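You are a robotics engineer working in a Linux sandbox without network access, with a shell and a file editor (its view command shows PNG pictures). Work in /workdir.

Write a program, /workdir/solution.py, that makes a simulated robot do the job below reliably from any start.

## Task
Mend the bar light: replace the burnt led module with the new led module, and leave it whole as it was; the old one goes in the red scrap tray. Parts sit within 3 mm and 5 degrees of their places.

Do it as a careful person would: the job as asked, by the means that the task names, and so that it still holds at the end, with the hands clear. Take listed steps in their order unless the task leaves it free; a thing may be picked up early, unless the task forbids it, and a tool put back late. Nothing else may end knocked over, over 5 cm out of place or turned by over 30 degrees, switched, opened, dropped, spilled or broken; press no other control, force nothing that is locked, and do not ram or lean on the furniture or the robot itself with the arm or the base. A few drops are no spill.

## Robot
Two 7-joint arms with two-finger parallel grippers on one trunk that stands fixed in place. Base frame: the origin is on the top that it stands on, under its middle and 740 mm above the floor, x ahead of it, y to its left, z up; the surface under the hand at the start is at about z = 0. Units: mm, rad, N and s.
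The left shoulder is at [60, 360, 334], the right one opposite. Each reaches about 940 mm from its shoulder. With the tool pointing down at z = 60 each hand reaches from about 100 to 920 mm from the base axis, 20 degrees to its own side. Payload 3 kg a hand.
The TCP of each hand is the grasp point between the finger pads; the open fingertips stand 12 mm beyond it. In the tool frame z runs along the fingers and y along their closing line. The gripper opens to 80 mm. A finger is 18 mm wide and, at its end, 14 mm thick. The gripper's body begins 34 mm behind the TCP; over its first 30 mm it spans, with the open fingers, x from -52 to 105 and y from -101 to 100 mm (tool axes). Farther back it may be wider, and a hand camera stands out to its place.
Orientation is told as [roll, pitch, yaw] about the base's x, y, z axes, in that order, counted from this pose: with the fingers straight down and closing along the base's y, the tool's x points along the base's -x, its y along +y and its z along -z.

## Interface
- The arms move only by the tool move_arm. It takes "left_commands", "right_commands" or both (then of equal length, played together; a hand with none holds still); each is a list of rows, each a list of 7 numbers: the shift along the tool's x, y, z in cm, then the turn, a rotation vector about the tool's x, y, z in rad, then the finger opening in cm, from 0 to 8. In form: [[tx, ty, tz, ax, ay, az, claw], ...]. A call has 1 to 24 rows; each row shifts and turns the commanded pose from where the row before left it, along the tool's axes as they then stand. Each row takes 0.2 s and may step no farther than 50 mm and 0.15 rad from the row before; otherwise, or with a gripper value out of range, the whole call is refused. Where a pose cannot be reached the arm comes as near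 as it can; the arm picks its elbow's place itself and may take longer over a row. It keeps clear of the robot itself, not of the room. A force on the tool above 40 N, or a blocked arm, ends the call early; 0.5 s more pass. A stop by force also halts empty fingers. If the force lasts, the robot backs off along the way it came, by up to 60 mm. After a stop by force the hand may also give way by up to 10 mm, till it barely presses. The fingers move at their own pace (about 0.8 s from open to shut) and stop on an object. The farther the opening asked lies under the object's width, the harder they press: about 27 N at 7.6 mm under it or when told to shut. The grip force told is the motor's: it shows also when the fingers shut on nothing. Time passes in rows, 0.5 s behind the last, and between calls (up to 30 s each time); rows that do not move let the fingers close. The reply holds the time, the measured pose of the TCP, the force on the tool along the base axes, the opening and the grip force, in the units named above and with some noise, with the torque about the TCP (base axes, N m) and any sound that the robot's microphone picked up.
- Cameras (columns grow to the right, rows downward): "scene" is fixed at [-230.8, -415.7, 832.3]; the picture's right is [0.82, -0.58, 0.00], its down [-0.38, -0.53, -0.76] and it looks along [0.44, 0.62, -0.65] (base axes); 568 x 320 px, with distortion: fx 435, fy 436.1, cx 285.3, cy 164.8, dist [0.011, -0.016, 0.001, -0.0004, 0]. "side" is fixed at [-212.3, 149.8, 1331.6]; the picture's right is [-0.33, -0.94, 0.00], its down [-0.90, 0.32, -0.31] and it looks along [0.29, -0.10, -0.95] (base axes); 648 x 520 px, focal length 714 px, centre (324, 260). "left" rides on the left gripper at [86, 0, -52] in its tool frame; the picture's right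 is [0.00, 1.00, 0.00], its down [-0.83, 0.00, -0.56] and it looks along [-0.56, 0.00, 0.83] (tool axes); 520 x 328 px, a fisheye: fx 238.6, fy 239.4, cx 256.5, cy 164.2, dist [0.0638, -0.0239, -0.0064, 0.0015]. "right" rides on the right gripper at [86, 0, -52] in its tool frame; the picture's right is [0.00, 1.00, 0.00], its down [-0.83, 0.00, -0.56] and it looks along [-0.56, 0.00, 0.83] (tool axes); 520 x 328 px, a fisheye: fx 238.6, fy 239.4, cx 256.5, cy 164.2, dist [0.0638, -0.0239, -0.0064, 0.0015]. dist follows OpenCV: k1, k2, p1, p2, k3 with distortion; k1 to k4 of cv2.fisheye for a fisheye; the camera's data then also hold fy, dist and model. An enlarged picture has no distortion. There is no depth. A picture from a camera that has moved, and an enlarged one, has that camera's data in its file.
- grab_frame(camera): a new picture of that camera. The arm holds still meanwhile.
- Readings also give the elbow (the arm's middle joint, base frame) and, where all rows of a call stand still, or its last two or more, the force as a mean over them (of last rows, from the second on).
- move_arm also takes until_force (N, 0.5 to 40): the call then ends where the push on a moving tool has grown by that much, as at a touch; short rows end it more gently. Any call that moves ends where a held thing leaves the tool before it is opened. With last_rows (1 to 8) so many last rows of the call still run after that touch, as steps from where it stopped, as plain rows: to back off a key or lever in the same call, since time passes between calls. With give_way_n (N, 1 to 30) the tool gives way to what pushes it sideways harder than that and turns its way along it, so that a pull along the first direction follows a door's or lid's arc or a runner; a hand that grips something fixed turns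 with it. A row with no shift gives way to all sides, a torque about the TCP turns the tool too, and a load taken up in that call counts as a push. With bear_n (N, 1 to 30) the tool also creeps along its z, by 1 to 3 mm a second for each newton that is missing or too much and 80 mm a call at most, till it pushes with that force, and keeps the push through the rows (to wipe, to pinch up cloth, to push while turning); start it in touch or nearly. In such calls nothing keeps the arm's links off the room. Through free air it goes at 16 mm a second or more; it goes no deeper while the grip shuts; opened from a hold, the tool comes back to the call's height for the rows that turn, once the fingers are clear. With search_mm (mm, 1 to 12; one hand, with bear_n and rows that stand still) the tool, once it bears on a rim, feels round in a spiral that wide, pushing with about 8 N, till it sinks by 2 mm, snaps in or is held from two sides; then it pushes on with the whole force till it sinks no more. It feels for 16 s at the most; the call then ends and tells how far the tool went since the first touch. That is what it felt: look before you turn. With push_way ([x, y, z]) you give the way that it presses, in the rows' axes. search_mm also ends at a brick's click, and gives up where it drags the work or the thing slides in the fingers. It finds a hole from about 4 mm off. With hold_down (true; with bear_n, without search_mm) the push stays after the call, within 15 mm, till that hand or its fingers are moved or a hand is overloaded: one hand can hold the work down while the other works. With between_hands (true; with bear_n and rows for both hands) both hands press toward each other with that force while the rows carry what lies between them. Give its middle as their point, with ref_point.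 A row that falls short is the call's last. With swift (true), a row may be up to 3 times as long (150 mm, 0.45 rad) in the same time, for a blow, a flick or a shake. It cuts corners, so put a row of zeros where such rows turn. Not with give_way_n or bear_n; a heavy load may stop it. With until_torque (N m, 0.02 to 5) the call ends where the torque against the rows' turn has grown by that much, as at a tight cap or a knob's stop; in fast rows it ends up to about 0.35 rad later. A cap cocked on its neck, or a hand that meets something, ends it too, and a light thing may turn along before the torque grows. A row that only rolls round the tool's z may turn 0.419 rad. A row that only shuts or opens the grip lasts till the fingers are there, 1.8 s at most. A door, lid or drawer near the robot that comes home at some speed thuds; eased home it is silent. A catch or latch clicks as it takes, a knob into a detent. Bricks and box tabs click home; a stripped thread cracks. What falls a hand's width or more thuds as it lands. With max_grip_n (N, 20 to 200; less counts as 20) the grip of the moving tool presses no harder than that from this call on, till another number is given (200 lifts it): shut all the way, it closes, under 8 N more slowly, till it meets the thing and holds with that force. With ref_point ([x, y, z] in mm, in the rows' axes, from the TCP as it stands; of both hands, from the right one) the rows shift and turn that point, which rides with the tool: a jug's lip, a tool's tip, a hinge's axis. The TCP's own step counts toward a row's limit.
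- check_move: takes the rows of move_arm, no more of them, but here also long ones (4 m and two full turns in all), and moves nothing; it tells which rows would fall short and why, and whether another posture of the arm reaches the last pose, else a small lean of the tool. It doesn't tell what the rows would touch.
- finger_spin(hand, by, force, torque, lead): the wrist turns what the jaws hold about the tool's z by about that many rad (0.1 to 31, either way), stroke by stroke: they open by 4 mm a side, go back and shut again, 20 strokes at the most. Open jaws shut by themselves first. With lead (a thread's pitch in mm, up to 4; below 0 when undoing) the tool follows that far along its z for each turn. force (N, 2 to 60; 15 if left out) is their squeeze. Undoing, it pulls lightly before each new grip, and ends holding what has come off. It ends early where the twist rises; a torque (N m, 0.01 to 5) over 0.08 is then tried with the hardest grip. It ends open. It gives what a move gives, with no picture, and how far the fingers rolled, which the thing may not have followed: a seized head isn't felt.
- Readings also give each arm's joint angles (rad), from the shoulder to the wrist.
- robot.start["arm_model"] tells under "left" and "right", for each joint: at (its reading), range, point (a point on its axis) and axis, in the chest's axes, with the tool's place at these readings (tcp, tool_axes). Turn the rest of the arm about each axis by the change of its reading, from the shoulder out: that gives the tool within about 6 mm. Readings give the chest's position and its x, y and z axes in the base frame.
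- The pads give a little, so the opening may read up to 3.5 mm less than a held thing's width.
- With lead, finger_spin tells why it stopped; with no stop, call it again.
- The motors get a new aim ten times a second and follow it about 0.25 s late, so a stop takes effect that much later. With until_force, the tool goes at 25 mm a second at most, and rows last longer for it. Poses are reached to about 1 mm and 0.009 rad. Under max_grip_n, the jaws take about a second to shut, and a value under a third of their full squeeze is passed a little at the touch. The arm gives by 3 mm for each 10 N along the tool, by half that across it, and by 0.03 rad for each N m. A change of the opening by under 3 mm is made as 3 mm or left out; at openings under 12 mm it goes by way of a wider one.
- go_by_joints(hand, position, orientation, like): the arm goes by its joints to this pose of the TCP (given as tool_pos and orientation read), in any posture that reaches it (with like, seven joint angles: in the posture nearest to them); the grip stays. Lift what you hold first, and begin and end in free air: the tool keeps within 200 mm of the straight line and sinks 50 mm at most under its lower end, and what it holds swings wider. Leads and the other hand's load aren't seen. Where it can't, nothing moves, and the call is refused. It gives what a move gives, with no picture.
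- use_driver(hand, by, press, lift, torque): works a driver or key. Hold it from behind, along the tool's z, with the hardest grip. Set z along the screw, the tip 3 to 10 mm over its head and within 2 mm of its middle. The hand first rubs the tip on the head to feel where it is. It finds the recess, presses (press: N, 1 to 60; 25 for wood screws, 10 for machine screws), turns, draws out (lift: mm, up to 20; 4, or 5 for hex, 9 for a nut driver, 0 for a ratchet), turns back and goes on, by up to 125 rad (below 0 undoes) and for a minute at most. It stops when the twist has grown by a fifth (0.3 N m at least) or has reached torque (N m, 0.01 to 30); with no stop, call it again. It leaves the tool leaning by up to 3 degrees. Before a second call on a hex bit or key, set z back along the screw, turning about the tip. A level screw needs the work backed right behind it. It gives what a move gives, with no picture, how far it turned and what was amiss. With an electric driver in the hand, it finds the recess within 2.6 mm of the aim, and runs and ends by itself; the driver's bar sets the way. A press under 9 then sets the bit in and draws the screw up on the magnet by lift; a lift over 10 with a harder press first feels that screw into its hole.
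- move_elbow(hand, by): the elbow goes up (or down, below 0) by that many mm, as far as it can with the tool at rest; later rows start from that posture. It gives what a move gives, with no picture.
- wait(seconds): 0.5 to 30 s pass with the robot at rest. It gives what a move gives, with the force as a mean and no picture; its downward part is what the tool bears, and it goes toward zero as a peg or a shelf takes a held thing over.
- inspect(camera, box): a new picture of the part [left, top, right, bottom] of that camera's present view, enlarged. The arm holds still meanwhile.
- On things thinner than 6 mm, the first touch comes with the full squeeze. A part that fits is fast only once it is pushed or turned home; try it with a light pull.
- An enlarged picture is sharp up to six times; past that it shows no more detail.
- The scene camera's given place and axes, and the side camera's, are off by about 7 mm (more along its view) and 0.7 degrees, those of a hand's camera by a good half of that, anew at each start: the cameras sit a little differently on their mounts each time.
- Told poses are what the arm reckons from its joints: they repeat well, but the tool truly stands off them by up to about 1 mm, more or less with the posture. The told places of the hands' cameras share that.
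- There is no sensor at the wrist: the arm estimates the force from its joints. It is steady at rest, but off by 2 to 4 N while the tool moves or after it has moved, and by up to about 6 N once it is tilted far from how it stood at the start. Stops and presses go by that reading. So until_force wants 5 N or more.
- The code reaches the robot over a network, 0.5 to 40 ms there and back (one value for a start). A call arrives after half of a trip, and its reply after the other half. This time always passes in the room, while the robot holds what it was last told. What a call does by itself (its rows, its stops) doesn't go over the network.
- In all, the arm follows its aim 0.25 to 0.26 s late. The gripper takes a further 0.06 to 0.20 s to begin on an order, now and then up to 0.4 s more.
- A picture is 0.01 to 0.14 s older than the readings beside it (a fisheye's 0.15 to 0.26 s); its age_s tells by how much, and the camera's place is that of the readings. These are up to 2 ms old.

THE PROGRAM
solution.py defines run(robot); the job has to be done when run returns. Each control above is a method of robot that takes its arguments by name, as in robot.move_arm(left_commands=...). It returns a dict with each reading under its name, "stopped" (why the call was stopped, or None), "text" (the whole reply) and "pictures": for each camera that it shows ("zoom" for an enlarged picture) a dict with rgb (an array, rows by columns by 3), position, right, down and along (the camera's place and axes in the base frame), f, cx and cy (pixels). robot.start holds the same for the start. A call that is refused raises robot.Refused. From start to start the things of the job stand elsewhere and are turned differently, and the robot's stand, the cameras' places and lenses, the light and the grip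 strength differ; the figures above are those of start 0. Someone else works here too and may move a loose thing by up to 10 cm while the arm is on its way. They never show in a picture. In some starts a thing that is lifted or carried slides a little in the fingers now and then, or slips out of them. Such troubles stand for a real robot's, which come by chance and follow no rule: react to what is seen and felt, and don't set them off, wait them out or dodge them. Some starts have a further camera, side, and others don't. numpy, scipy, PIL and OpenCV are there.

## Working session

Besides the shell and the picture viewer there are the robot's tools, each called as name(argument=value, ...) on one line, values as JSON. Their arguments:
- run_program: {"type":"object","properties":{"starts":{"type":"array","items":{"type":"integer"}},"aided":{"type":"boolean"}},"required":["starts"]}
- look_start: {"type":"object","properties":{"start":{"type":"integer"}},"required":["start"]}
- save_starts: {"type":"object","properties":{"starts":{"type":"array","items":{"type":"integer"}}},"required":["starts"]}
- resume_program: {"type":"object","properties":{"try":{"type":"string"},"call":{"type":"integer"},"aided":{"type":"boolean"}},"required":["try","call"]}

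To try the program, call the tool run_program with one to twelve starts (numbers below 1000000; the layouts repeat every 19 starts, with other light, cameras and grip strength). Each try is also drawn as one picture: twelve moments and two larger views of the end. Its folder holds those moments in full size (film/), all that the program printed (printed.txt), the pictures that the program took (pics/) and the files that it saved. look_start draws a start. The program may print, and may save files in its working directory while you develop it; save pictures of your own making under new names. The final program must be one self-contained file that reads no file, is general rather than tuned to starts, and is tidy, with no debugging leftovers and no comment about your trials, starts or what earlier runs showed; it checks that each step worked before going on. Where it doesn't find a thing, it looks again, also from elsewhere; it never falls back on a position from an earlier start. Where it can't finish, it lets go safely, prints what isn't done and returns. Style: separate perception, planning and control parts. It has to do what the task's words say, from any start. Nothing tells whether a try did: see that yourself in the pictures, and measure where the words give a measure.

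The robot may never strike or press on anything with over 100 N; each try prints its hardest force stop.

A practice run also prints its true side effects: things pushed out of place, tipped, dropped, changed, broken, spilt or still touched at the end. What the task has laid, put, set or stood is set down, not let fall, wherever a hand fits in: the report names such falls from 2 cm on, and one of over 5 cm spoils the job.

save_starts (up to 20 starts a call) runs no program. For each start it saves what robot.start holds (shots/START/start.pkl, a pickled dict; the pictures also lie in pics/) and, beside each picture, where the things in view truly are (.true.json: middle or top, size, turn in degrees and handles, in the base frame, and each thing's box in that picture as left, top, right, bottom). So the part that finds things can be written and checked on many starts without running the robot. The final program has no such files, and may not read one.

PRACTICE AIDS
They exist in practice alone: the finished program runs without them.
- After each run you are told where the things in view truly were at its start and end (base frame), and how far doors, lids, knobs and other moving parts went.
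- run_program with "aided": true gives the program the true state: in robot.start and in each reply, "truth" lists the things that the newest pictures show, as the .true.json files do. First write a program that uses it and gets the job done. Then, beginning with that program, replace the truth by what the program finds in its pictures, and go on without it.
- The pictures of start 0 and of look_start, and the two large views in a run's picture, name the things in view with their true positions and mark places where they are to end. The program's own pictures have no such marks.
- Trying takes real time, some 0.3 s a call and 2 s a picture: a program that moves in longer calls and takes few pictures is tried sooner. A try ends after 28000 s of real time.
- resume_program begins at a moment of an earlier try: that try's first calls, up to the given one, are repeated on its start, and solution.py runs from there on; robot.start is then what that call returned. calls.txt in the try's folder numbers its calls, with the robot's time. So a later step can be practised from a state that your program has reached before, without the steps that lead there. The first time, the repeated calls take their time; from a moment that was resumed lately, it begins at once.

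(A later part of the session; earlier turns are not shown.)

```bash
cd /workdir && sed -n 1,330p src/c_plan.py
```

```text
# ======================================================================
# Planning
# ======================================================================
# A slab is (x, y, yaw, half length, half width, z): z is the top of an
# obstacle, and the underside of something that the arm moves.

FINGER_ROOM = 8.0       # the play on each side of a part as the fingers come and go
TRAVEL_GAP = 8.0
WORK_GAP = 4.0
HOVER = 25.0
EMPTY_TRAVEL = 80.0     # empty fingers travel above everything that lies on the mat
LONGEST_DRAG = 38.0
SEARCH_EFFORT = 4000
STANCE_SCALE = np.array([1, 1, 1, 110, 110])
REFUSAL_SCALE = np.array([1, 1, 0.7, 60, 200])
REFUSAL_RADIUS = 14.0   # round a stance that the robot has said it can't take
ROUTE_TRIES = 7

SHOULDER_HEIGHT = 333.0
WRIST_HEIGHT = 207.0    # over the TCP
WRIST_OFFSET = 88.0
FOLDED_ARM = 215.0      # shoulder to wrist with the elbow bent all the way
STRETCHED_ARM = 715.0
BASE_RADIUS = 80.0
SHOULDER_RADIUS = 135.0
BASE_ROOM = 100.0       # between the hand's body and the axis of the other arm's base
SHOULDER_ROOM = 192.0   # between the wrist and the other arm's shoulder
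HAND_BODY = np.array([(0, 0, 0, 25, 101, 55), (-34, 0, 0, 86, 20, 55)], float)
POLE = (-25.0, 0.0, 0.0, 75.0, 48.0, 1000.0)
POLE_CORE = np.array([-40.0, 0.0, 0.0, 68.0, 30.0, 1000.0])

ASIDE, SEAT, SCRAP = "aside", "seat", "scrap"


@dataclass
class Goal:
    """Where a part is to go; if aside, then maybe for a taker (arm, grasp) to carry it on."""
    kind: str
    taker: tuple = None


def slab(pose, x, y, half_length, half_width, z):
    centre = apply(pose, [x, y, 0.0])
    return centre[0], centre[1], yaw_of(pose), half_length, half_width, pose[2, 3] + z


def outline(thing):
    return slab(thing.pose, 0, 0, thing.shape.length / 2, thing.shape.width / 2, thing.shape.height)


def side_gaps(a, b):
    """How far apart two slabs are in plan view (below 0: they overlap); broadcasts."""
    dx, dy = b[..., 0] - a[..., 0], b[..., 1] - a[..., 1]
    cos, sin = abs(np.cos(a[..., 2] - b[..., 2])), abs(np.sin(a[..., 2] - b[..., 2]))
    gap = -np.inf
    for own, other in ((a, b), (b, a)):
        c, s = np.cos(own[..., 2]), np.sin(own[..., 2])
        along = abs(dx * c + dy * s) - own[..., 3] - other[..., 3] * cos - other[..., 4] * sin
        across = abs(dy * c - dx * s) - own[..., 4] - other[..., 3] * sin - other[..., 4] * cos
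        gap = np.maximum(gap, np.maximum(along, across))
    return gap


def point_gaps(slabs, point):
    """How far a point is from each slab in plan view."""
    dx, dy = point[0] - slabs[..., 0], point[1] - slabs[..., 1]
    cos, sin = np.cos(slabs[..., 2]), np.sin(slabs[..., 2])
    return np.hypot(np.maximum(0, abs(dx * cos + dy * sin) - slabs[..., 3]),
                    np.maximum(0, abs(dy * cos - dx * sin) - slabs[..., 4]))


def body_slabs():
    """The hand's body, its front box, the camera and the wrist in the upright frame."""
    return np.array([(0, 0, 0, 26, 101, 34), (40, 0, 0, 13, 22, 40), (-91, 0, 0, 8, 15, 45),
                     (-91, 0, 0, 20, 15, 54), (0, 0, 0, 33, 101, 50), (0, 0, 0, 90, 90, 105)], float)


def finger_slabs(opening):
    return np.array([row for side in (1, -1) for row in (
        (0, side * (opening / 2 + 7), 0, 9, 7, -12), (0, side * (opening / 2 + 13), 0, 11, 13, 8))], float)


def hand_slabs(opening):
    return np.vstack([body_slabs(), finger_slabs(opening)])


def part_slab(shape, in_hand):
    """The held part as a slab that stays level when the tool leans as it did at the grip."""
    pose = FINGERS_DOWN @ in_hand
    level = frame_at(pitch=stance_of(inverse(in_hand))[4]) @ pose
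    return np.array([slab(level, 0, 0, shape.length / 2, shape.width / 2, 0)])


def placed(slabs, stances, leaning=True):
    """Slabs that ride with the tool at each stance, in the base frame: stances x slabs x 6."""
    q = np.atleast_2d(stances)[:, None, :]
    cos, sin = np.cos(q[..., 3]), np.sin(q[..., 3])
    lean = q[..., 4] * leaning
    x = slabs[:, 0] * np.cos(lean) + slabs[:, 5] * np.sin(lean)
    z = slabs[:, 5] * np.cos(lean) - slabs[:, 0] * np.sin(lean) - slabs[:, 3] * abs(np.sin(lean))
    return np.stack(np.broadcast_arrays(
        q[..., 0] + cos * x - sin * slabs[:, 1], q[..., 1] + sin * x + cos * slabs[:, 1],
        q[..., 3] + slabs[:, 2], slabs[:, 3], slabs[:, 4], q[..., 2] + z), axis=-1)


@dataclass(frozen=True)
class Grasp:
    """Where the tool holds a part: turn 0 or pi is across it, else by its ends."""
    shape: Shape
    shift: float
    turn: float
    lean: float = 0.0
    awkwardness: float = 0.0

    @property
    def span(self):
        return self.shape.width if abs(math.sin(self.turn)) < 0.5 else self.shape.length

    @property
    def opening(self):
        return min(80.0, self.span + 2 * FINGER_ROOM)

    @property
    def hover(self):
        return max(HOVER, self.shape.height - self.shape.grip_height + 24)

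    @property
    def in_hand(self):
        height = self.shape.grip_height + 7 * abs(self.lean)
        return inverse(frame_at(z=height, yaw=self.turn) @ frame_at(self.shift, pitch=self.lean) @ FINGERS_DOWN)


def grasps_for(shape, by_ends=False):
    """Long parts are taken a little short of their middle, so that the camera sees their near end."""
    shifts = {CLIP: (0,), MODULE: (0, -12, 12, -20, 20)}.get(shape, (-18, -28, -38))
    leans = (0.0, -0.15) if shape is COVER else (0.0, -0.12, -0.2, -0.3)
    grasps = [Grasp(shape, shift, turn, lean, 100 * rank - 800 * lean)
              for lean in leans for rank, shift in enumerate(shifts) for turn in (0.0, math.pi)]
    if by_ends and shape.length < 60:
        grasps += [Grasp(shape, shift, turn, lean, 50 + 25 * abs(shift) - 800 * lean)
                   for lean in leans for shift in (0, -8, 8) for turn in (math.pi / 2, -math.pi / 2)]
    return grasps


class Planner:
    """Chooses views, grasps, places to set things down, and paths."""

    def __init__(self, bench, mat, arms):
        self.bench, self.mat, self.arms = bench, mat, arms
        self.refusals = {arm: [] for arm in arms}
        self.failures = Counter()       # of each (arm, grasp)
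        self.daring = 0.0               # how much of the usual gap the hand may do without
        self.cover_ground = None        # where the cover is to lie while the light is open

    def forget_refusals(self):
        for refused in self.refusals.values():
            refused.clear()

    # ---- obstacles

    def obstacles(self, without=()):
        bench, slabs = self.bench, []
        if bench.housing.pose is not None and bench.housing not in without:
            pose = bench.housing.pose
            slabs.append(slab(pose, 0, 0, HOUSING.length / 2, HOUSING.width / 2, BED_TOP + MODULE.height))
            for end in (1, -1):
                slabs.append(slab(pose, end * PEG_X, 0, 12, HOUSING.width / 2, BLOCK_TOP))
                slabs.append(slab(pose, end * PEG_X, 0, 4, 4, HOUSING.height))
        if bench.tray.pose is not None:
            half_length, half_width = TRAY.length / 2, TRAY.width / 2
            for side in (1, -1):
                slabs.append(slab(bench.tray.pose, side * (half_length - 3), 0, 3, half_width, TRAY.height))
                slabs.append(slab(bench.tray.pose, 0, side * (half_width - 3), half_length, 3, TRAY.height))
        for thing in (*bench.parts, bench.rest):
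            hidden = thing.seated and bench.housing in without
            if thing.pose is not None and not hidden and thing not in without and not thing.carried:
                slabs.append(outline(thing))
        return np.array(slabs, float).reshape(-1, 6)

    def leaflet_gaps(self, movers):
        """The leaflet leans back, so at each height its face lies elsewhere."""
        height = np.clip(movers[..., 5], 0, LEAFLET.height)
        if self.bench.leaflet.pose is None:
            return movers[..., 5] - LEAFLET.height
        pose = self.bench.leaflet.pose
        front = height * LEAFLET_LEAN
        middle = front / 2
        section = np.stack(np.broadcast_arrays(
            pose[0, 3] + pose[0, 1] * middle, pose[1, 3] + pose[1, 1] * middle, yaw_of(pose),
            LEAFLET.length / 2 + 10, (LEAFLET.width - front) / 2), axis=-1)
        return np.maximum(side_gaps(movers, section), movers[..., 5] - LEAFLET.height - 10) - 2

    def gaps(self, movers, fixed):
        gaps = self.leaflet_gaps(movers)
        if len(fixed):
            a = movers[:, :, None, :]
            gaps = np.minimum(gaps, np.maximum(side_gaps(a, fixed), a[..., 5] - fixed[:, 5]).min(axis=2))
        return gaps.min(axis=1)

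    def hand_room(self, slabs, stances, without=()):
        """The least gap between these slabs of the hand and the room, for each stance."""
        return self.gaps(placed(slabs, stances), self.obstacles(without))

    def load_room(self, load, stances, without=()):
        """The same for a carried part, of which the robot knows nothing."""
        movers = placed(load, stances, leaning=False)
        feet = [(arm.shoulder[0] - 80, arm.shoulder[1], 0, 80, 100, 1000) for arm in self.arms]
        radius = np.interp(movers[..., 5], (130, 230), (BASE_RADIUS, SHOULDER_RADIUS))
        bases = [(point_gaps(movers, arm.shoulder) - radius).min(axis=1) for arm in self.arms]
        return np.minimum.reduce([self.gaps(movers, np.vstack([self.obstacles(without), POLE, feet])), *bases])

    # ---- reach

    @staticmethod
    def for_arm(arm, stances):
        """The same stances with the yaw wound so that it lies within the wrist's range."""
        stances = np.array(stances, float)
        heading = np.arctan2(stances[..., 1] - arm.shoulder[1], stances[..., 0] - arm.shoulder[0])
        middle = heading - arm.side * math.pi / 4
        stances[..., 3] = middle + wrap(stances[..., 3] - middle)
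        return stances

    def other_base(self, arm):
        return next(other for other in self.arms if other is not arm).shoulder

    def reach_margin(self, arm, stances):
        """A rough measure in mm of how easily the arm takes each stance (below 0: it can't)."""
        q = np.atleast_2d(stances)
        wrist = q[:, :2] + WRIST_HEIGHT * np.sin(q[:, 4:]) * np.stack([np.cos(q[:, 3]), np.sin(q[:, 3])], axis=-1)
        rise = q[:, 2] + WRIST_HEIGHT * np.cos(q[:, 4]) - SHOULDER_HEIGHT
        offset, other = wrist - arm.shoulder, self.other_base(arm)
        length = np.hypot(np.hypot(*offset.T) - WRIST_OFFSET, rise)
        twist = abs(q[:, 3] - np.arctan2(offset[:, 1], offset[:, 0]) + arm.side * math.pi / 4)
        neighbour = np.hypot(np.hypot(*(wrist - other).T), np.minimum(0, rise)) - np.clip(rise, 0, 80)
        body = placed(HAND_BODY, q)
        refusals = [np.linalg.norm((q - refused) * REFUSAL_SCALE, axis=1) - REFUSAL_RADIUS
                    for refused in self.refusals[arm]]
        return np.minimum.reduce([length - FOLDED_ARM, STRETCHED_ARM - length, (2.7 - twist) * 100,
                                  neighbour - SHOULDER_ROOM, point_gaps(body, other).min(axis=1) - BASE_ROOM,
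                                  side_gaps(body, POLE_CORE).min(axis=1), *refusals])

    # ---- paths

    def roadmap(self, arm, start, goal):
        """Stances to travel by: the two ends, stances above and behind them, and a coarse grid."""
        near = [end + [-back * math.cos(end[3]), -back * math.sin(end[3]), rise, 0, 0]
                for end in (start, goal) for back in (0, 60) for rise in (0, 12, 25, 40, 60, 100, 180)]
        yaws = np.append(np.arange(-5, 6) * 0.7, [start[3], goal[3]])
        yaws = yaws[(yaws > min(start[3], goal[3]) - 0.8) & (yaws < max(start[3], goal[3]) + 0.8)]
        grid = np.stack(np.meshgrid(np.arange(150.0, 400, 55), np.arange(-420.0, 421, 70), [70.0, 110, 170, 290],
                                    yaws, [goal[4] if arm.held else 0.0]), axis=-1).reshape(-1, 5)
        return np.vstack([start, goal, near[1:14], near[15:], grid]), 28

    def search_path(self, arm, start, goal, spare_reach):
        """The shortest clear way through the roadmap; empty fingers keep high, a load keeps low."""
        hand = hand_slabs(max(arm.opening, arm.claw))
        load = None if arm.held is None else part_slab(arm.held.shape, arm.in_hand)
        end_reach = self.reach_margin(arm, [start, goal])

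        def room(stances):
            from_ends = np.linalg.norm(stances[:, None, :3] - [start[:3], goal[:3]], axis=-1)
            wanted = np.minimum(spare_reach, (end_reach - 1 + np.maximum(0, from_ends - 60) / 4).min(axis=1))
            gaps = [self.reach_margin(arm, stances) - wanted, self.hand_room(hand, stances) - WORK_GAP + self.daring]
            if load is not None:
                gaps.append(self.load_room(load, stances) - TRAVEL_GAP)
            return np.minimum.reduce(gaps)

        def passable(a, b):
            if np.allclose(a[[0, 1, 3, 4]], b[[0, 1, 3, 4]]):
                return self.reach_margin(arm, [a, b]).min() >= min(0.0, end_reach.min() - 1)
            return room(np.linspace(a, b, 2 + int(np.linalg.norm((b - a) * STANCE_SCALE) / 10))).min() >= 0

        nodes, near_count = self.roadmap(arm, start, goal)
        usable = (np.arange(len(nodes)) < near_count) | (room(nodes) >= 0)
        nodes = nodes[usable]
        to_goal = np.linalg.norm((nodes - goal) * STANCE_SCALE, axis=1)
        parents, queue = {}, [(0.0, 0.0, 0, 0)]
        for _ in range(SEARCH_EFFORT):
            while queue and queue[0][2] in parents:
                heapq.heappop(queue)
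            if not queue:
                break
            _, cost, node, parent = heapq.heappop(queue)
            if not passable(nodes[parent], nodes[node]):
                continue
            parents[node] = parent
            if node == 1:
                path = []
                while node:
                    path.insert(0, nodes[node])
                    node = parents[node]
                return path
            length = np.linalg.norm((nodes - nodes[node]) * STANCE_SCALE, axis=1)
            sideways = np.hypot(*(nodes - nodes[node])[:, :2].T)
            low, high = np.minimum(nodes[:, 2], nodes[node, 2]), np.maximum(nodes[:, 2], nodes[node, 2])
            total = cost + 10 + length + sideways * (high / 150 if arm.held else 2.0 * (low < EMPTY_TRAVEL))
            for other in np.flatnonzero((length < 170) | (np.arange(len(nodes)) < near_count) | (node < near_count)):
                heapq.heappush(queue, (total[other] + 1.5 * to_goal[other], total[other], other, node))
        return None

    def route(self, arm, goal, then=()):
        """A path to the goal that the robot itself also finds clear, or None."""
        for _ in range(ROUTE_TRIES):
            path = self.search_path(arm, arm.stance, goal, 30.0) or self.search_path(arm, arm.stance, goal, 0.0)
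            refused = [] if path is None else arm.refused_stances(path + list(then))
            if not refused:
                return path
            self.refusals[arm] += refused
            if any(np.linalg.norm((end - stance) * REFUSAL_SCALE) < REFUSAL_RADIUS
                   for end in (goal, *then) for stance in refused):
                return None
        self.refusals[arm].append(goal)
        return None

    # ---- where to look from

    def survey_stances(self, arm):
        spots = [(330, 330, 2.1), (230, 60, 1.6), (300, -150, 1.7), (380, 420, 1.6), (300, 0, 2.6), (200, -60, 0.3)]
        return [self.for_arm(arm, [x, arm.side * y, 300, -arm.side * yaw, 0]) for x, y, yaw in spots]

    def stances_facing(self, arm, point, height):
        """Stances at that height, all round a point, from which the camera has it in plain view."""
        yaws = np.arange(-12, 12) * math.pi / 12
        for slope in (0.6, 0.85, 1.1):
            back = (height + 52 - point[2]) * slope - 86
            stances = self.for_arm(arm, np.stack(np.broadcast_arrays(
                point[0] - back * np.cos(yaws), point[1] - back * np.sin(yaws), height, yaws, 0.0), axis=-1))
            stances = stances[(self.hand_room(hand_slabs(80), stances) > TRAVEL_GAP + 10)
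```

```bash
cd /workdir && sed -n 330,600p src/c_plan.py
```

```text
            stances = stances[(self.hand_room(hand_slabs(80), stances) > TRAVEL_GAP + 10)
                              & (self.reach_margin(arm, stances) > 10)]
            if len(stances):
                break
        return stances

    def lookouts(self, arm, point, height, count):
        """Stances that face a point from different sides, the nearest first."""
        for rise in (0, 80, 160):
            stances = self.stances_facing(arm, point, height + rise)
            if len(stances):
                break
        chosen = []
        for stance in sorted(stances, key=lambda q: np.linalg.norm((q - arm.stance) * [1, 1, 1, 100, 0])):
            if len(chosen) < count and all(abs(wrap(stance[3] - q[3])) > 0.9 for q in chosen):
                chosen.append(stance)
        return chosen

    def calibration_stances(self, arm):
        """Views of the light from two heights and from sides far apart."""
        centre = self.bench.housing.pose[:3, 3]
        chosen = self.lookouts(arm, centre, 230, 1)
        for height in (130, 170, 230, 300):
            stances = self.stances_facing(arm, centre, height)
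            if len(stances) and np.ptp(stances[:, 3]) > 1.5:
                middle = (stances[:, 3].min() + stances[:, 3].max()) / 2
                return chosen + [stances[np.argmin(abs(stances[:, 3] - middle - turn))] for turn in (-1.3, 0, 1.3)]
        return chosen + self.lookouts(arm, centre, 170, 3)

    def hover_for(self, arm, target):
        """The least height over the target at which the held part may be moved sideways."""
        load = part_slab(arm.held.shape, arm.in_hand)
        for height in range(int(HOVER), 90, 3):
            if self.load_room(load, raised(target, height))[0] > TRAVEL_GAP + 2:
                return float(height)
        return 90.0

    def peeks(self, arm, target):
        """Stances from which the camera sees past the held part to its seat: (ahead, aside, up, turn) off it."""
        offsets = {CLIP: [(20, 0, 0, 0), (0, 0, 22, 0), (0, 30, 0, 0), (0, -30, 0, 0)],
                   COVER: [(0, side * aside, 0, side * turn) for aside, turn in ((70, 0), (55, 0), (0, 0.6), (0, 0.4))
                           for side in (1, -1)]}.get(arm.held.shape, [(0, 0, 0, 0), (15, 0, 10, 0)])
        above = raised(target, self.hover_for(arm, target))
        stances = np.array([above + [*apply(frame_at(yaw=target[3]), offset[:3]), offset[3], 0] for offset in offsets])
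        load = part_slab(arm.held.shape, arm.in_hand)
        margin = np.minimum.reduce([self.reach_margin(arm, stances), self.load_room(load, stances) - TRAVEL_GAP,
                                    self.hand_room(hand_slabs(arm.opening), stances) - WORK_GAP])
        return [stances[i] for i in np.argsort(margin < 2, kind="stable") if margin[i] > 0][:4] or [above]

    # ---- grasps

    def stance_for(self, arm, pose, in_hand):
        return self.for_arm(arm, stance_of(pose @ inverse(in_hand)))

    def stances_over(self, arm, spots, z, in_hand):
        """The stances that put the held part on spots (x, y, yaw) at height z."""
        q = stance_of(frame_at(z=z) @ inverse(in_hand))
        cos, sin = np.cos(spots[:, 2]), np.sin(spots[:, 2])
        return self.for_arm(arm, np.stack(np.broadcast_arrays(
            spots[:, 0] + cos * q[0] - sin * q[1], spots[:, 1] + sin * q[0] + cos * q[1],
            q[2], spots[:, 2] + q[3], q[4]), axis=-1))

    def work_margin(self, arm, stances, grasp, part, support=None):
        """How comfortably the open hand fits round the part at each stance and above it (below 0: not at all)."""
        stances = np.atleast_2d(stances)
        return np.minimum.reduce([self.hand_room(body_slabs(), stances, [part]) - WORK_GAP,
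                                  self.hand_room(finger_slabs(grasp.opening), stances, [part, support]) - WORK_GAP,
                                  self.reach_margin(arm, stances),
                                  self.reach_margin(arm, raised(stances, grasp.hover + 5))])

    @staticmethod
    def stance_cost(arm, stances, margin):
        heading = np.arctan2(stances[..., 1] - arm.shoulder[1], stances[..., 0] - arm.shoulder[0])
        return (4 * np.maximum(0, 25 - margin) + 30 * np.maximum(0, 6 - margin)
                + 40 * np.maximum(0, abs(stances[..., 3] - heading) - 1.2))

    def transfers(self, part, goal, working):
        """(arm, grasp, goal) for moving the part, the easiest first; then ways with a stop on the mat."""
        support = self.bench.housing if self.bench.on_light(part) else self.bench.rest
        for direct in (True, False):
            ways = []
            for arm in self.arms:
                for grasp in grasps_for(part.shape, by_ends=not direct and not part.seated):
                    origin = self.stance_for(arm, part.pose, grasp.in_hand)
                    margin = self.work_margin(arm, origin, grasp, part, support)[0]
                    if margin > -self.daring:
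                        cost = (self.stance_cost(arm, origin, margin) + grasp.awkwardness
                                + 100 * (arm is not working) + 150 * self.failures[arm, grasp])
                        ways.append((cost, arm, grasp, origin))
            stages = [goal] if direct else [Goal(ASIDE, taker) for taker in self.takers(part, goal)]
            plans = []
            for cost, arm, grasp, origin in sorted(ways, key=lambda way: way[0]):
                if len(plans) >= 4 and cost > min(plan[0] for plan in plans):
                    break
                for stage in stages:
                    places = self.places(arm, part, stage, grasp, grasp.in_hand, origin)
                    if places:
                        plans.append((cost + places[0][0], arm, grasp, stage))
            for _, arm, grasp, stage in sorted(plans, key=lambda plan: plan[0])[:4]:
                yield arm, grasp, stage

    def takers(self, part, goal):
        """The best (arm, grasp) for bringing the part to its goal, if it could be picked up at will."""
        ways = []
        for arm in self.arms if goal.kind != ASIDE else ():
            for grasp in grasps_for(part.shape):
                places = self.places(arm, part, goal, grasp, grasp.in_hand, None)
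                if places:
                    ways.append((places[0][0] + grasp.awkwardness, arm, grasp))
        return [way[1:] for way in sorted(ways, key=lambda way: way[0])[:3]]

    # ---- places

    def places(self, arm, part, goal, grasp, in_hand, origin):
        """(cost, pose) of the best ways to set the part down at its goal."""
        if goal.kind == SEAT:
            return self.seat_places(arm, part, grasp, in_hand)
        if goal.kind == SCRAP:
            return self.tray_places(arm, part, grasp, in_hand)
        return self.free_places(arm, part, grasp, in_hand, origin, goal.taker)

    def seat_places(self, arm, part, grasp, in_hand):
        """The cover and the module also fit the other way round, which is the second choice."""
        places = []
        for turn in (0.0,) if part.shape is CLIP else (0.0, math.pi):
            pose = self.bench.housing.pose @ part.seat @ frame_at(yaw=turn)
            stance = self.stance_for(arm, pose, in_hand)
            margin = self.work_margin(arm, stance, grasp, part, self.bench.housing)[0]
            if margin > -2:
                places.append((self.stance_cost(arm, stance, margin) + 400 * (turn > 0), pose))
        return sorted(places, key=lambda place: place[0])

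    @staticmethod
    def best_places(spots, z, cost, count=3):
        places = []
        for i in np.argsort(cost):
            if len(places) == count or not np.isfinite(cost[i]):
                break
            if all(np.hypot(*(spots[i, :2] - pose[:2, 3])) + 60 * abs(wrap(spots[i, 2] - yaw_of(pose))) > 35
                   for _, pose in places):
                places.append((cost[i], frame_at(spots[i, 0], spots[i, 1], z, spots[i, 2])))
        return places

    def tray_places(self, arm, part, grasp, in_hand):
        tray = self.bench.tray.pose
        grid = np.array([(x, y, 0) for x in range(-40, 41, 8) for y in range(-24, 25, 4)], float)
        spots = np.array([(*point[:2], yaw_of(tray) + turn) for point in apply(tray, grid)
                          for turn in np.arange(-6, 6) * math.pi / 6])
        z = tray[2, 3] + TRAY_FLOOR
        stances = self.stances_over(arm, spots, z, in_hand)
        margin = np.minimum(self.work_margin(arm, stances, grasp, part),
                            self.load_room(part_slab(part.shape, in_hand), stances, [part]) - WORK_GAP)
        margin = np.minimum(margin, self.reach_margin(arm, raised(stances, TRAY.height + 10)))
        cost = self.stance_cost(arm, stances, margin) + np.hypot(*(spots[:, :2] - tray[:2, 3]).T)
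        return self.best_places(spots, z, np.where(margin > (-1 if part.carried else 2), cost, np.inf))

    def free_places(self, arm, part, grasp, in_hand, origin, taker=None):
        """Bare mat near the origin, out of the way of all other work."""
        shape = part.shape
        spots = np.stack(np.meshgrid(np.arange(30, 400, 12.0), np.arange(-420, 421, 12.0),
                                     np.arange(-12, 12) * math.pi / 12), axis=-1).reshape(-1, 3)
        spots = spots[self.mat.room_at(spots[:, :2]) > shape.width / 2 + 10]
        stances = self.stances_over(arm, spots, 0.0, in_hand)
        load = part_slab(shape, in_hand)
        keep = self.reach_margin(arm, raised(stances, 70)) > 12
        keep[keep] = side_gaps(placed(load, stances[keep], False), self.finger_zones(part)).min(axis=1) > 0
        low = np.vstack([load, finger_slabs(grasp.opening)[::2]])
        keep[keep] = self.mat.room_under(placed(low, stances[keep], False)).min(axis=1) > 8
        spots, stances = spots[keep], stances[keep]
        if not len(spots):
            return []
        margin = np.minimum.reduce([
            self.work_margin(arm, stances, grasp, None if part.seated else part) - 4,
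            self.load_room(load, stances, [part]) - 14,
            side_gaps(placed(load, stances, False), self.finger_zones(part)).min(axis=1) + 6,
            self.mat.room_from_strangers(placed(body_slabs()[:3], stances)).min(axis=1)])
        if taker is not None:
            next_arm, next_grasp = taker
            next_stances = self.stances_over(next_arm, spots, 0.0, next_grasp.in_hand)
            margin = np.minimum(margin, self.work_margin(next_arm, next_stances, next_grasp, part) - 8)
        cramped = np.maximum(0, 70 - self.reach_margin(arm, stances)) + np.maximum(0, 140 - stances[:, 0])
        cost = (self.stance_cost(arm, stances, margin) + 2.5 * cramped
                + 0.5 * np.hypot(*(stances[:, :2] - origin[:2]).T) + 30 * abs(stances[:, 3] - origin[3]))
        if shape is CLIP and self.cover_ground is not None:
            cost += 500 * (side_gaps(placed(load, stances, False)[:, 0], self.cover_ground) < 33)
        return self.best_places(spots, 0.0, np.where(margin > 0, cost, np.inf))

    def keep_ground_for_cover(self):
        """The cover needs most room, so its place is chosen before the clips are given theirs."""
        cover = self.bench.cover
        for arm, grasp, _ in islice(self.transfers(cover, Goal(ASIDE), None), 1):
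            origin = self.stance_for(arm, cover.pose, grasp.in_hand)
            pose = self.free_places(arm, cover, grasp, grasp.in_hand, origin)[0][1]
            self.cover_ground = np.array(outline(replace(cover, pose=pose)))

    def finger_zones(self, part):
        """Ground that the fingers need beside the other things."""
        bench = self.bench
        zones = [slab(bench.housing.pose, 0, 0, HOUSING.length / 2 + 10, HOUSING.width / 2 + 28, 0), outline(bench.tray)]
        for other in bench.parts:
            if other is not part and not other.seated and other.pose is not None:
                ends = 30 if other is bench.spare else 8
                zones.append(slab(other.pose, 0, 0, other.shape.length / 2 + ends, other.shape.width / 2 + 32, 0))
        return np.array(zones)

    def neighbours(self, part):
        """The loose parts that lie so near the part, the light or the cover's ground that they may hinder."""
        bench = self.bench
        others = [other for other in bench.loose if other in bench.parts and other is not part and not bench.in_tray(other)]
        needed = [outline(part), outline(bench.housing)]
        if part is bench.cover and part.seated and self.cover_ground is not None:
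            needed.append(self.cover_ground)
        gaps = {other: side_gaps(np.array(outline(other)), np.array(needed)).min() for other in others}
        return sorted((other for other in others if gaps[other] < 30), key=gaps.get)

    # ---- making room round the light

    def light_margins(self, shifts):
        """For each shift of the housing, how well the worst of its seats can be reached."""
        bench = self.bench
        seats = [(part.shape, part.seat) for part in (*bench.clips, bench.cover)]
        if not bench.spare.seated:
            slots = [module_seat(slot) for slot in (-1, 0, 1)] if bench.spare.seat is None else [bench.spare.seat]
            seats += [(MODULE, seat) for seat in slots]
        worst = np.inf
        for shape, seat in seats:
            best = -np.inf
            for arm in self.arms:
                for grasp in grasps_for(shape):
                    if grasp.lean == 0 or shape is CLIP:
                        stances = self.stance_for(arm, bench.housing.pose @ seat, grasp.in_hand) + shifts
                        best = np.maximum(best, np.minimum.reduce([
                            self.hand_room(hand_slabs(grasp.opening), stances, [bench.housing]) - WORK_GAP,
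                            self.reach_margin(arm, stances), self.reach_margin(arm, raised(stances, grasp.hover + 5))]))
            worst = np.minimum(worst, best)
        return worst

    def better_shift(self, wanted, dragged):
        """None if all seats are reached well enough, else the least shift of the housing that helps."""
        housing = self.bench.housing
        now = self.light_margins(np.zeros((1, 5)))[0]
        if now >= wanted:
            return None
        steps = np.arange(-60, 61, 4.0)
        shifts = np.array([(x, y, 0, 0, 0) for x in steps for y in steps])
        shifts = shifts[np.hypot(*(dragged + shifts[:, :2]).T) <= LONGEST_DRAG]
        slid = self.load_room(np.array([outline(housing)]) * [1, 1, 1, 1, 1, 0], shifts, [housing])
        shifts = shifts[slid > TRAVEL_GAP]
        if not len(shifts):
            return None
        margins = np.minimum(self.light_margins(shifts), wanted + 8)
        best = np.argmax(margins - 0.1 * np.hypot(*shifts[:, :2].T))
        return shifts[best] if margins[best] > now + 3 else None

    def drags(self, shift):
        """(arm, part, grasp) for sliding the light by its cover or by an end, the easiest first."""
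        housing, cover = self.bench.housing, self.bench.cover
        handles = [(housing, Grasp(HOUSING, end * PEG_X, turn, lean, 200 - 800 * lean))
                   for end in (1, -1) for turn in (0.0, math.pi) for lean in (0.0, -0.15)]
        if cover.seated:
            handles += [(cover, Grasp(COVER, along, turn, 0.0, 2 * abs(along)))
                        for along in range(-60, 61, 15) for turn in (0.0, math.pi)]
        ways = []
        for arm in self.arms:
            for part, grasp in handles:
                stance = self.stance_for(arm, part.pose, grasp.in_hand)
                margin = self.work_margin(arm, [stance, stance + shift], grasp, part, housing).min()
                if margin > 0:
                    ways.append((self.stance_cost(arm, stance, margin) + grasp.awkwardness, arm, part, grasp))
        return [way[1:] for way in sorted(ways, key=lambda way: way[0])[:4]]
```

```bash
cd /workdir && sed -n 1,330p src/b_vision.py
```

```text
# ======================================================================
# Perception
# ======================================================================
# Each thing is sketched as a few prisms of one colour.  It is found by
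# matching their footprints in a plan view, then measured by fitting their
# outlines to the edges in the pictures.

CELL = 3.0
MAP_X, MAP_Y = np.arange(-60, 570, CELL), np.arange(-600, 601, CELL)
EDGE_SPACING = 3.0
LENS_ANGLES = np.linspace(0, 1.3, 131)
LENS_RADIUS = 1.12          # the fisheye's picture is black beyond it
MAT_HUE = np.array([-0.30, -0.19])      # log red and log blue over green, against white
ROUNDING = 0.25             # by how much softened edges draw an outline in
VAGUE = 1.5                 # a measure with more doubt than this is not relied on
FEWEST_TO_KNOW = 30         # outline points by which a thing is known again in a new place
LONGEST_SLIDE = 15.0        # of a part in the fingers
PAD_THICKNESS = 9.5
PAD_TIP = 9.4
LED_RADIUS = 3.35
LED_PLACES = [(x, y) for x in (-11.0, 0.0, 11.0) for y in (-6.0, 6.0)]

# How far off an edge is looked for, in one round after the other.
REACHES = (6, 3, 1.5)
WIDE_REACHES = (12, 6, 3, 1.5)

# How far each of x, y, z, yaw, pitch and roll may be off what is believed.
ON_LEVEL = np.array([10, 10, 0, 0.1, 0, 0])
ANY_HEIGHT = np.array([10, 10, 8, 0.1, 0, 0])
IN_FINGERS = np.array([3, 0.5, 3, 0.005, 0.03, 0.005])
MOUNT_PLAY = np.array([3.5, 3.5, 7, 0.007, 0.007, 0.007])


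def ramp(values, low, high):
    return np.clip((values - low) / (high - low), 0, 1)


@dataclass
class Patch:
    """A prism of one colour: the corners of its top, counter-clockwise, and how far it reaches down."""
    colour: str
    corners: np.ndarray
    depth: float = 0.0
    weight: float = 1.0
    runs_on: bool = False       # beyond its last side, so that no edge is to be seen there

    def moved(self, pose, weight=1.0):
        return Patch(self.colour, apply(pose, self.corners), self.depth, weight)

    def outline(self, eye):
        """Points on the edge that the eye sees against the background, and the edge's direction at each."""
        points, directions = [], []
        sides = np.roll(self.corners, -1, axis=0) - self.corners
        for start, side in zip(self.corners, sides[:-1] if self.runs_on else sides):
            length = np.linalg.norm(side)
            count = max(1, round(length / EDGE_SPACING))
            facing = (eye - start)[:2] @ (side[1], -side[0]) > 0
            points.append(start - (0, 0, self.depth * facing) + np.outer((np.arange(count) + 0.5) / count, side))
            directions.append(np.tile(side / length, (count, 1)))
        return np.vstack(points), np.vstack(directions)


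def box_patch(colour, length, width, top, depth=0.0, x=0.0, rounding=ROUNDING):
    corners = np.array([(-1, -1), (1, -1), (1, 1), (-1, 1)]) * (length / 2 - rounding, width / 2 - rounding) + (x, 0)
    return Patch(colour, np.c_[corners, [top - rounding] * 4], max(0.0, depth - 2 * rounding))


def led_patches():
    angles = np.arange(8) * math.pi / 4
    ring = np.c_[np.cos(angles), np.sin(angles)] * LED_RADIUS / math.cos(math.pi / 8)
    return [Patch("yellow", np.c_[ring + place, [MODULE.height] * 8]) for place in LED_PLACES]


def pad_patches(opening):
    """The corner of each finger's black pad that faces the camera, in the tool's frame."""
    outer = opening / 2 + PAD_THICKNESS
    corner = np.array([(9, outer, -5), (9, outer, PAD_TIP), (9, outer - 9, PAD_TIP)])
    return [Patch("black", (corner * (1, side, 1))[::side], weight=3.0, runs_on=True) for side in (1, -1)]


def solid(pose, length, width, height, swell=-1.0):
    """A box that blocks the view: (the pose that takes the base frame to its own, lowest corner, highest corner)."""
    half = np.array([length / 2, width / 2, 0.0])
    return inverse(pose), -half - swell, half + (0, 0, height) + swell


def hand_solids(tool, opening):
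    into, gap = inverse(tool), opening / 2
    solids = [(into, np.array([-60, -110, -80]), np.array([28, 110, -31]))]
    for side in (1, -1):
        for low, high in (((-11, gap - 1, -8), (11, gap + 16, 12)), ((-11, gap + 6, -40), (11, gap + 32, -4))):
            corners = np.array([low, high]) * (1, side, 1)
            solids.append((into, corners.min(axis=0), corners.max(axis=0)))
    return solids


def hidden_by(solids, eye, points):
    """Tells for each point whether one of the solids is in the eye's way."""
    hidden = np.zeros(len(points), bool)
    for into, low, high in solids:
        origin = apply(into, eye)
        with np.errstate(divide="ignore", invalid="ignore"):
            rate = 1 / (apply(into, points) - origin)
            a, b = (low - origin) * rate, (high - origin) * rate
        hidden |= np.maximum(np.minimum(a, b).max(axis=1), 0) < np.minimum(np.maximum(a, b).min(axis=1), 1)
    return hidden


class Camera:
    """A hand camera: how it sits off its told place, and its colour cast."""

    def __init__(self):
        self.mount = np.eye(4)
        self.cast = np.zeros(2)
        self.calibrated = False

    @property
    def slack(self):
        """By how many pixels a right outline may miss its edge."""
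        return 1.5 if self.calibrated else 4.0


class View:
    """One picture of a hand camera, split into the colours of the job."""

    def __init__(self, picture, camera, tool, opening):
        self.camera, self.tool, self.opening = camera, tool, opening
        self.told = np.eye(4)
        self.told[:3] = np.column_stack([picture[key] for key in ("right", "down", "along", "position")])
        self.focal = np.array([picture["f"], picture.get("fy", picture["f"])])
        self.centre = np.array([picture["cx"], picture["cy"]])
        self.spread = LENS_ANGLES * np.polyval([*picture["dist"][::-1], 1.0], LENS_ANGLES ** 2)
        self.rgb = cv2.GaussianBlur(np.asarray(picture["rgb"], np.float32), (0, 0), 0.7)
        self.colours = self._split()
        self.hand = hand_solids(tool, opening)
        self.load = []

    def _split(self):
        logs = np.log(self.rgb + 6)
        hue = logs[..., ::2] - logs[..., 1:2]
        on_mat = (abs(hue - self.camera.cast - MAT_HUE) < 0.16).all(axis=-1)
        if on_mat.mean() > 0.05:
            self.camera.cast = np.median(hue[on_mat], axis=0) - MAT_HUE
        red, blue = np.moveaxis((hue - self.camera.cast).astype(np.float32), -1, 0)
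        light = self.rgb[..., 1] / np.median(self.rgb[..., 1])
        strength, tint = np.hypot(red, blue), np.degrees(np.arctan2(-blue, red))

        def tinted(first, last, least):
            return ramp(-abs(2 * tint - first - last), first - last - 8, first - last + 8) * ramp(strength, least, least + 0.2)

        off_mat = 1 - ramp(-red, 0.09, 0.19) * ramp(-blue, -0.02, 0.06) * ramp(light, 0.2, 0.3)
        return {"solid": off_mat, "grey": off_mat * ramp(-strength, -0.5, -0.38),
                "black": ramp(-light, -0.62, -0.47),
                "white": ramp(-strength, -0.22, -0.12) * ramp(light, 0.45, 0.65),
                "red": tinted(-20, 17, 0.22), "orange": tinted(17, 64, 0.22), "yellow": tinted(62, 110, 0.12)}

    @property
    def pose(self):
        return self.told @ self.camera.mount

    def project(self, points):
        local = apply(inverse(self.pose), points)
        radius = np.maximum(np.hypot(local[:, 0], local[:, 1]), 1e-9)
        spread = np.interp(np.arctan2(radius, local[:, 2]), LENS_ANGLES, self.spread)
        return self.centre + self.focal * local[:, :2] * (spread / radius)[:, None]

    def rays(self, pixels):
        """The lines of sight through these pixels, in the camera's frame."""
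        flat = (pixels - self.centre) / self.focal
        spread = np.maximum(np.hypot(*flat.T), 1e-9)
        angle = np.interp(spread, self.spread, LENS_ANGLES)
        return np.c_[flat * (np.sin(angle) / spread)[:, None], np.cos(angle)]

    def shows(self, points, solids):
        """Where the points are in the picture, and which of them are in plain view."""
        pixels = self.project(points)
        shown = ((np.hypot(*((pixels - self.centre) / self.focal).T) < LENS_RADIUS)
                 & (pixels > 3).all(axis=1) & (pixels < np.array(self.rgb.shape[1::-1]) - 4).all(axis=1))
        shown[shown] = ~hidden_by(solids, self.pose[:3, 3], points[shown])
        return pixels, shown

    @staticmethod
    def sample(image, pixels):
        return cv2.remap(image, pixels.astype(np.float32), None, cv2.INTER_LINEAR, borderMode=cv2.BORDER_REPLICATE)

    def plan(self, colour, z, solids):
        """A map of the plane at that height: 1 where it shows the colour, -1 where not, nan where it is unseen."""
        grid = np.stack(np.broadcast_arrays(MAP_X[:, None], MAP_Y, z), axis=-1)
        pixels, shown = self.shows(grid.reshape(-1, 3), self.hand + self.load + solids)
        share = self.sample(self.colours[colour], pixels.reshape(*grid.shape[:2], 2))
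        return np.where(shown.reshape(share.shape), 2 * share - 1, np.nan)

    def edges_near(self, colour, pixels, normals, reach):
        """How far along each normal the colour ends (nan: not within reach), and whether it shows inside."""
        limit = math.ceil(reach.max()) + 2
        steps = np.arange(-limit, limit + 0.1, 0.5)
        line = pixels[:, None] + normals[:, None] * steps[:, None]
        rgb, share = self.sample(self.rgb, line), self.sample(self.colours[colour], line)
        slope = np.linalg.norm(rgb[:, 5:-3] - rgb[:, 3:-5], axis=-1)
        steps = steps[4:-4]
        ending = np.maximum(0, share[:, :-8] - share[:, 8:] - 0.4)
        score = slope * ending * (1 - 0.5 * (steps / reach[:, None]) ** 2) * (abs(steps) <= reach[:, None])
        peak = slope * (abs(steps - steps[score.argmax(axis=1), None]) <= 1.5)
        peak = np.maximum(0, peak - 0.6 * peak.max(axis=1, keepdims=True))
        offsets = (peak * steps).sum(axis=1) / np.maximum(peak.sum(axis=1), 1e-9)
        inside = share[:, 2 * limit - int(2 * self.camera.slack) - 2:2 * limit - 1].max(axis=1) > 0.4
        return np.where(score.max(axis=1) > 0.5, offsets, np.nan), inside


@dataclass
class Matches:
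    """Outline points of one colour in one view, and the edges that were found for them."""
    view: View
    colour: str
    points: np.ndarray
    directions: np.ndarray
    weights: np.ndarray
    rays: np.ndarray        # to the edges; nan where none was found
    inside: np.ndarray      # whether the colour shows within the outline

    def misses(self, pose, mount):
        """By how many pixels each edge lies off the line through its point."""
        local = inverse(self.view.told @ mount) @ pose
        normals = np.cross(apply(local, self.points), self.directions @ local[:3, :3].T)
        return self.view.focal[0] * (normals * self.rays).sum(axis=1) / np.linalg.norm(normals, axis=1)


def match_outline(view, patches, pose, solids, reach):
    """Looks for the patches' outlines up to reach mm off where the pose puts them."""
    eye = view.pose[:3, 3]
    for colour in sorted({patch.colour for patch in patches}):
        own = [patch for patch in patches if patch.colour == colour]
        outlines = [patch.outline(apply(inverse(pose), eye)) for patch in own]
        points, directions = (np.vstack(column) for column in zip(*outlines))
        weights = np.concatenate([[patch.weight] * len(outline[0]) for patch, outline in zip(own, outlines)])
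        pixels, shown = view.shows(apply(pose, points), solids)
        if shown.any():
            points, pixels = points[shown], pixels[shown]
            along = view.project(apply(pose, points + 0.5 * directions[shown])) - pixels
            normals = along[:, ::-1] * (-1, 1) / np.maximum(np.hypot(*along.T), 1e-9)[:, None]
            span = np.clip(reach * view.focal[0] / np.linalg.norm(apply(pose, points) - eye, axis=1),
                           view.camera.slack + 1, 30)
            offsets, inside = view.edges_near(colour, pixels, normals, span)
            yield Matches(view, colour, points, directions[shown], weights[shown],
                          view.rays(pixels + normals * offsets[:, None]), inside)


@dataclass
class Fit:
    pose: np.ndarray
    doubt: np.ndarray       # what is left of the play in x, y, z, yaw, pitch and roll
    points: int             # outline points in view
    hits: int               # those that lie on an edge
    wrong: float            # the share of points that lack their colour, for the worst colour

    @property
    def support(self):
        return self.hits / max(1, self.points)

    @property
    def sound(self):
        return self.hits >= 12 and self.support > 0.4 and self.wrong < 0.25

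    @property
    def sure(self):
        return self.sound and self.support > 0.55 and self.doubt[:2].max() < VAGUE

    def held_to(self, pose):
        """The same fit, but left at the given pose along an axis that the views tell little about."""
        back = apply(inverse(self.pose), pose[:3, 3])[:2] * (self.doubt[:2] >= VAGUE)
        return replace(self, pose=self.pose @ frame_at(*back))


def fit_outline(views, patches, guess, play, solids_at, reaches=REACHES, camera=None):
    """Moves the sketch from the guess onto the edges in the views; given a camera, finds its mount too."""
    play = np.concatenate([play, MOUNT_PLAY * (camera is not None)])
    free = play > 0

    def unpack(values):
        step = np.zeros(12)
        step[free] = values * play[free]
        return guess @ frame_at(*step[:6]), frame_at(*step[6:])

    def misses(values):
        pose, mount = unpack(values)
        return ([m.misses(pose, mount if camera else m.view.camera.mount) for m in matches]
                + [m.misses(m.view.tool, mount) for m in pads])

    def errors(values):
        return np.concatenate([values] + [np.nan_to_num(miss) * m.weights for m, miss in zip(matches + pads, misses(values))])

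    values = np.zeros(free.sum())
    for reach in (*reaches, reaches[-1]):
        pose = unpack(values)[0]
        matches = [m for view in views for m in match_outline(view, patches, pose, solids_at(view, pose), reach)]
        pads = [m for view in views if camera and reach <= 3
                for m in match_outline(view, pad_patches(view.opening), view.tool, [], reach)]
        solution = least_squares(errors, values, loss="cauchy", f_scale=max(1.0, reach / 1.5), xtol=1e-3, ftol=1e-4)
        values = solution.x
        if camera:
            camera.mount = unpack(values)[1]
    doubt = np.zeros(12)
    doubt[free] = play[free] * np.sqrt(np.diag(np.linalg.inv(solution.jac.T @ solution.jac + 1e-3 * np.eye(len(values)))))
    hits = sum(int((abs(miss) < m.view.camera.slack).sum()) for m, miss in zip(matches, misses(values)))
    return Fit(unpack(values)[0], doubt[:6], sum(len(m.points) for m in matches), hits,
               max(((~m.inside).sum() / (len(m.inside) + 12) for m in matches), default=1.0))


def footprint_kernel(outlines, yaw):
    """Weighs the inside of the outlines against a band round them."""
    half = int(max(np.hypot(*outline.T).max() for outline in outlines) / CELL) + 5
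    inside = np.zeros((2 * half + 1, 2 * half + 1), np.uint8)
    for outline in outlines:
        corners = outline @ frame_at(yaw=yaw)[:2, :2].T / CELL
        corners -= 0.5 * np.sign(corners - corners.mean(axis=0))
        cv2.fillConvexPoly(inside, np.round((corners[:, ::-1] + half) * 16).astype(np.int32), 1, shift=4)
    band = cv2.dilate(inside, np.ones((7, 7), np.uint8)) - inside
    return (inside / inside.sum() - band / band.sum()).astype(np.float32)


def search_plan(views, patches, z, solids):
    """The poses at that height at which the patches' footprints match best."""
    layers = {}
    for patch in patches:
        layers.setdefault((patch.colour, patch.corners[:, 2].min(), patch.depth), []).append(patch.corners[:, :2])
    plans = {}
    for colour, top, depth in layers:
        seen = [view.plan(colour, level, solids) for view in views for level in {z + top, z + top - depth}]
```

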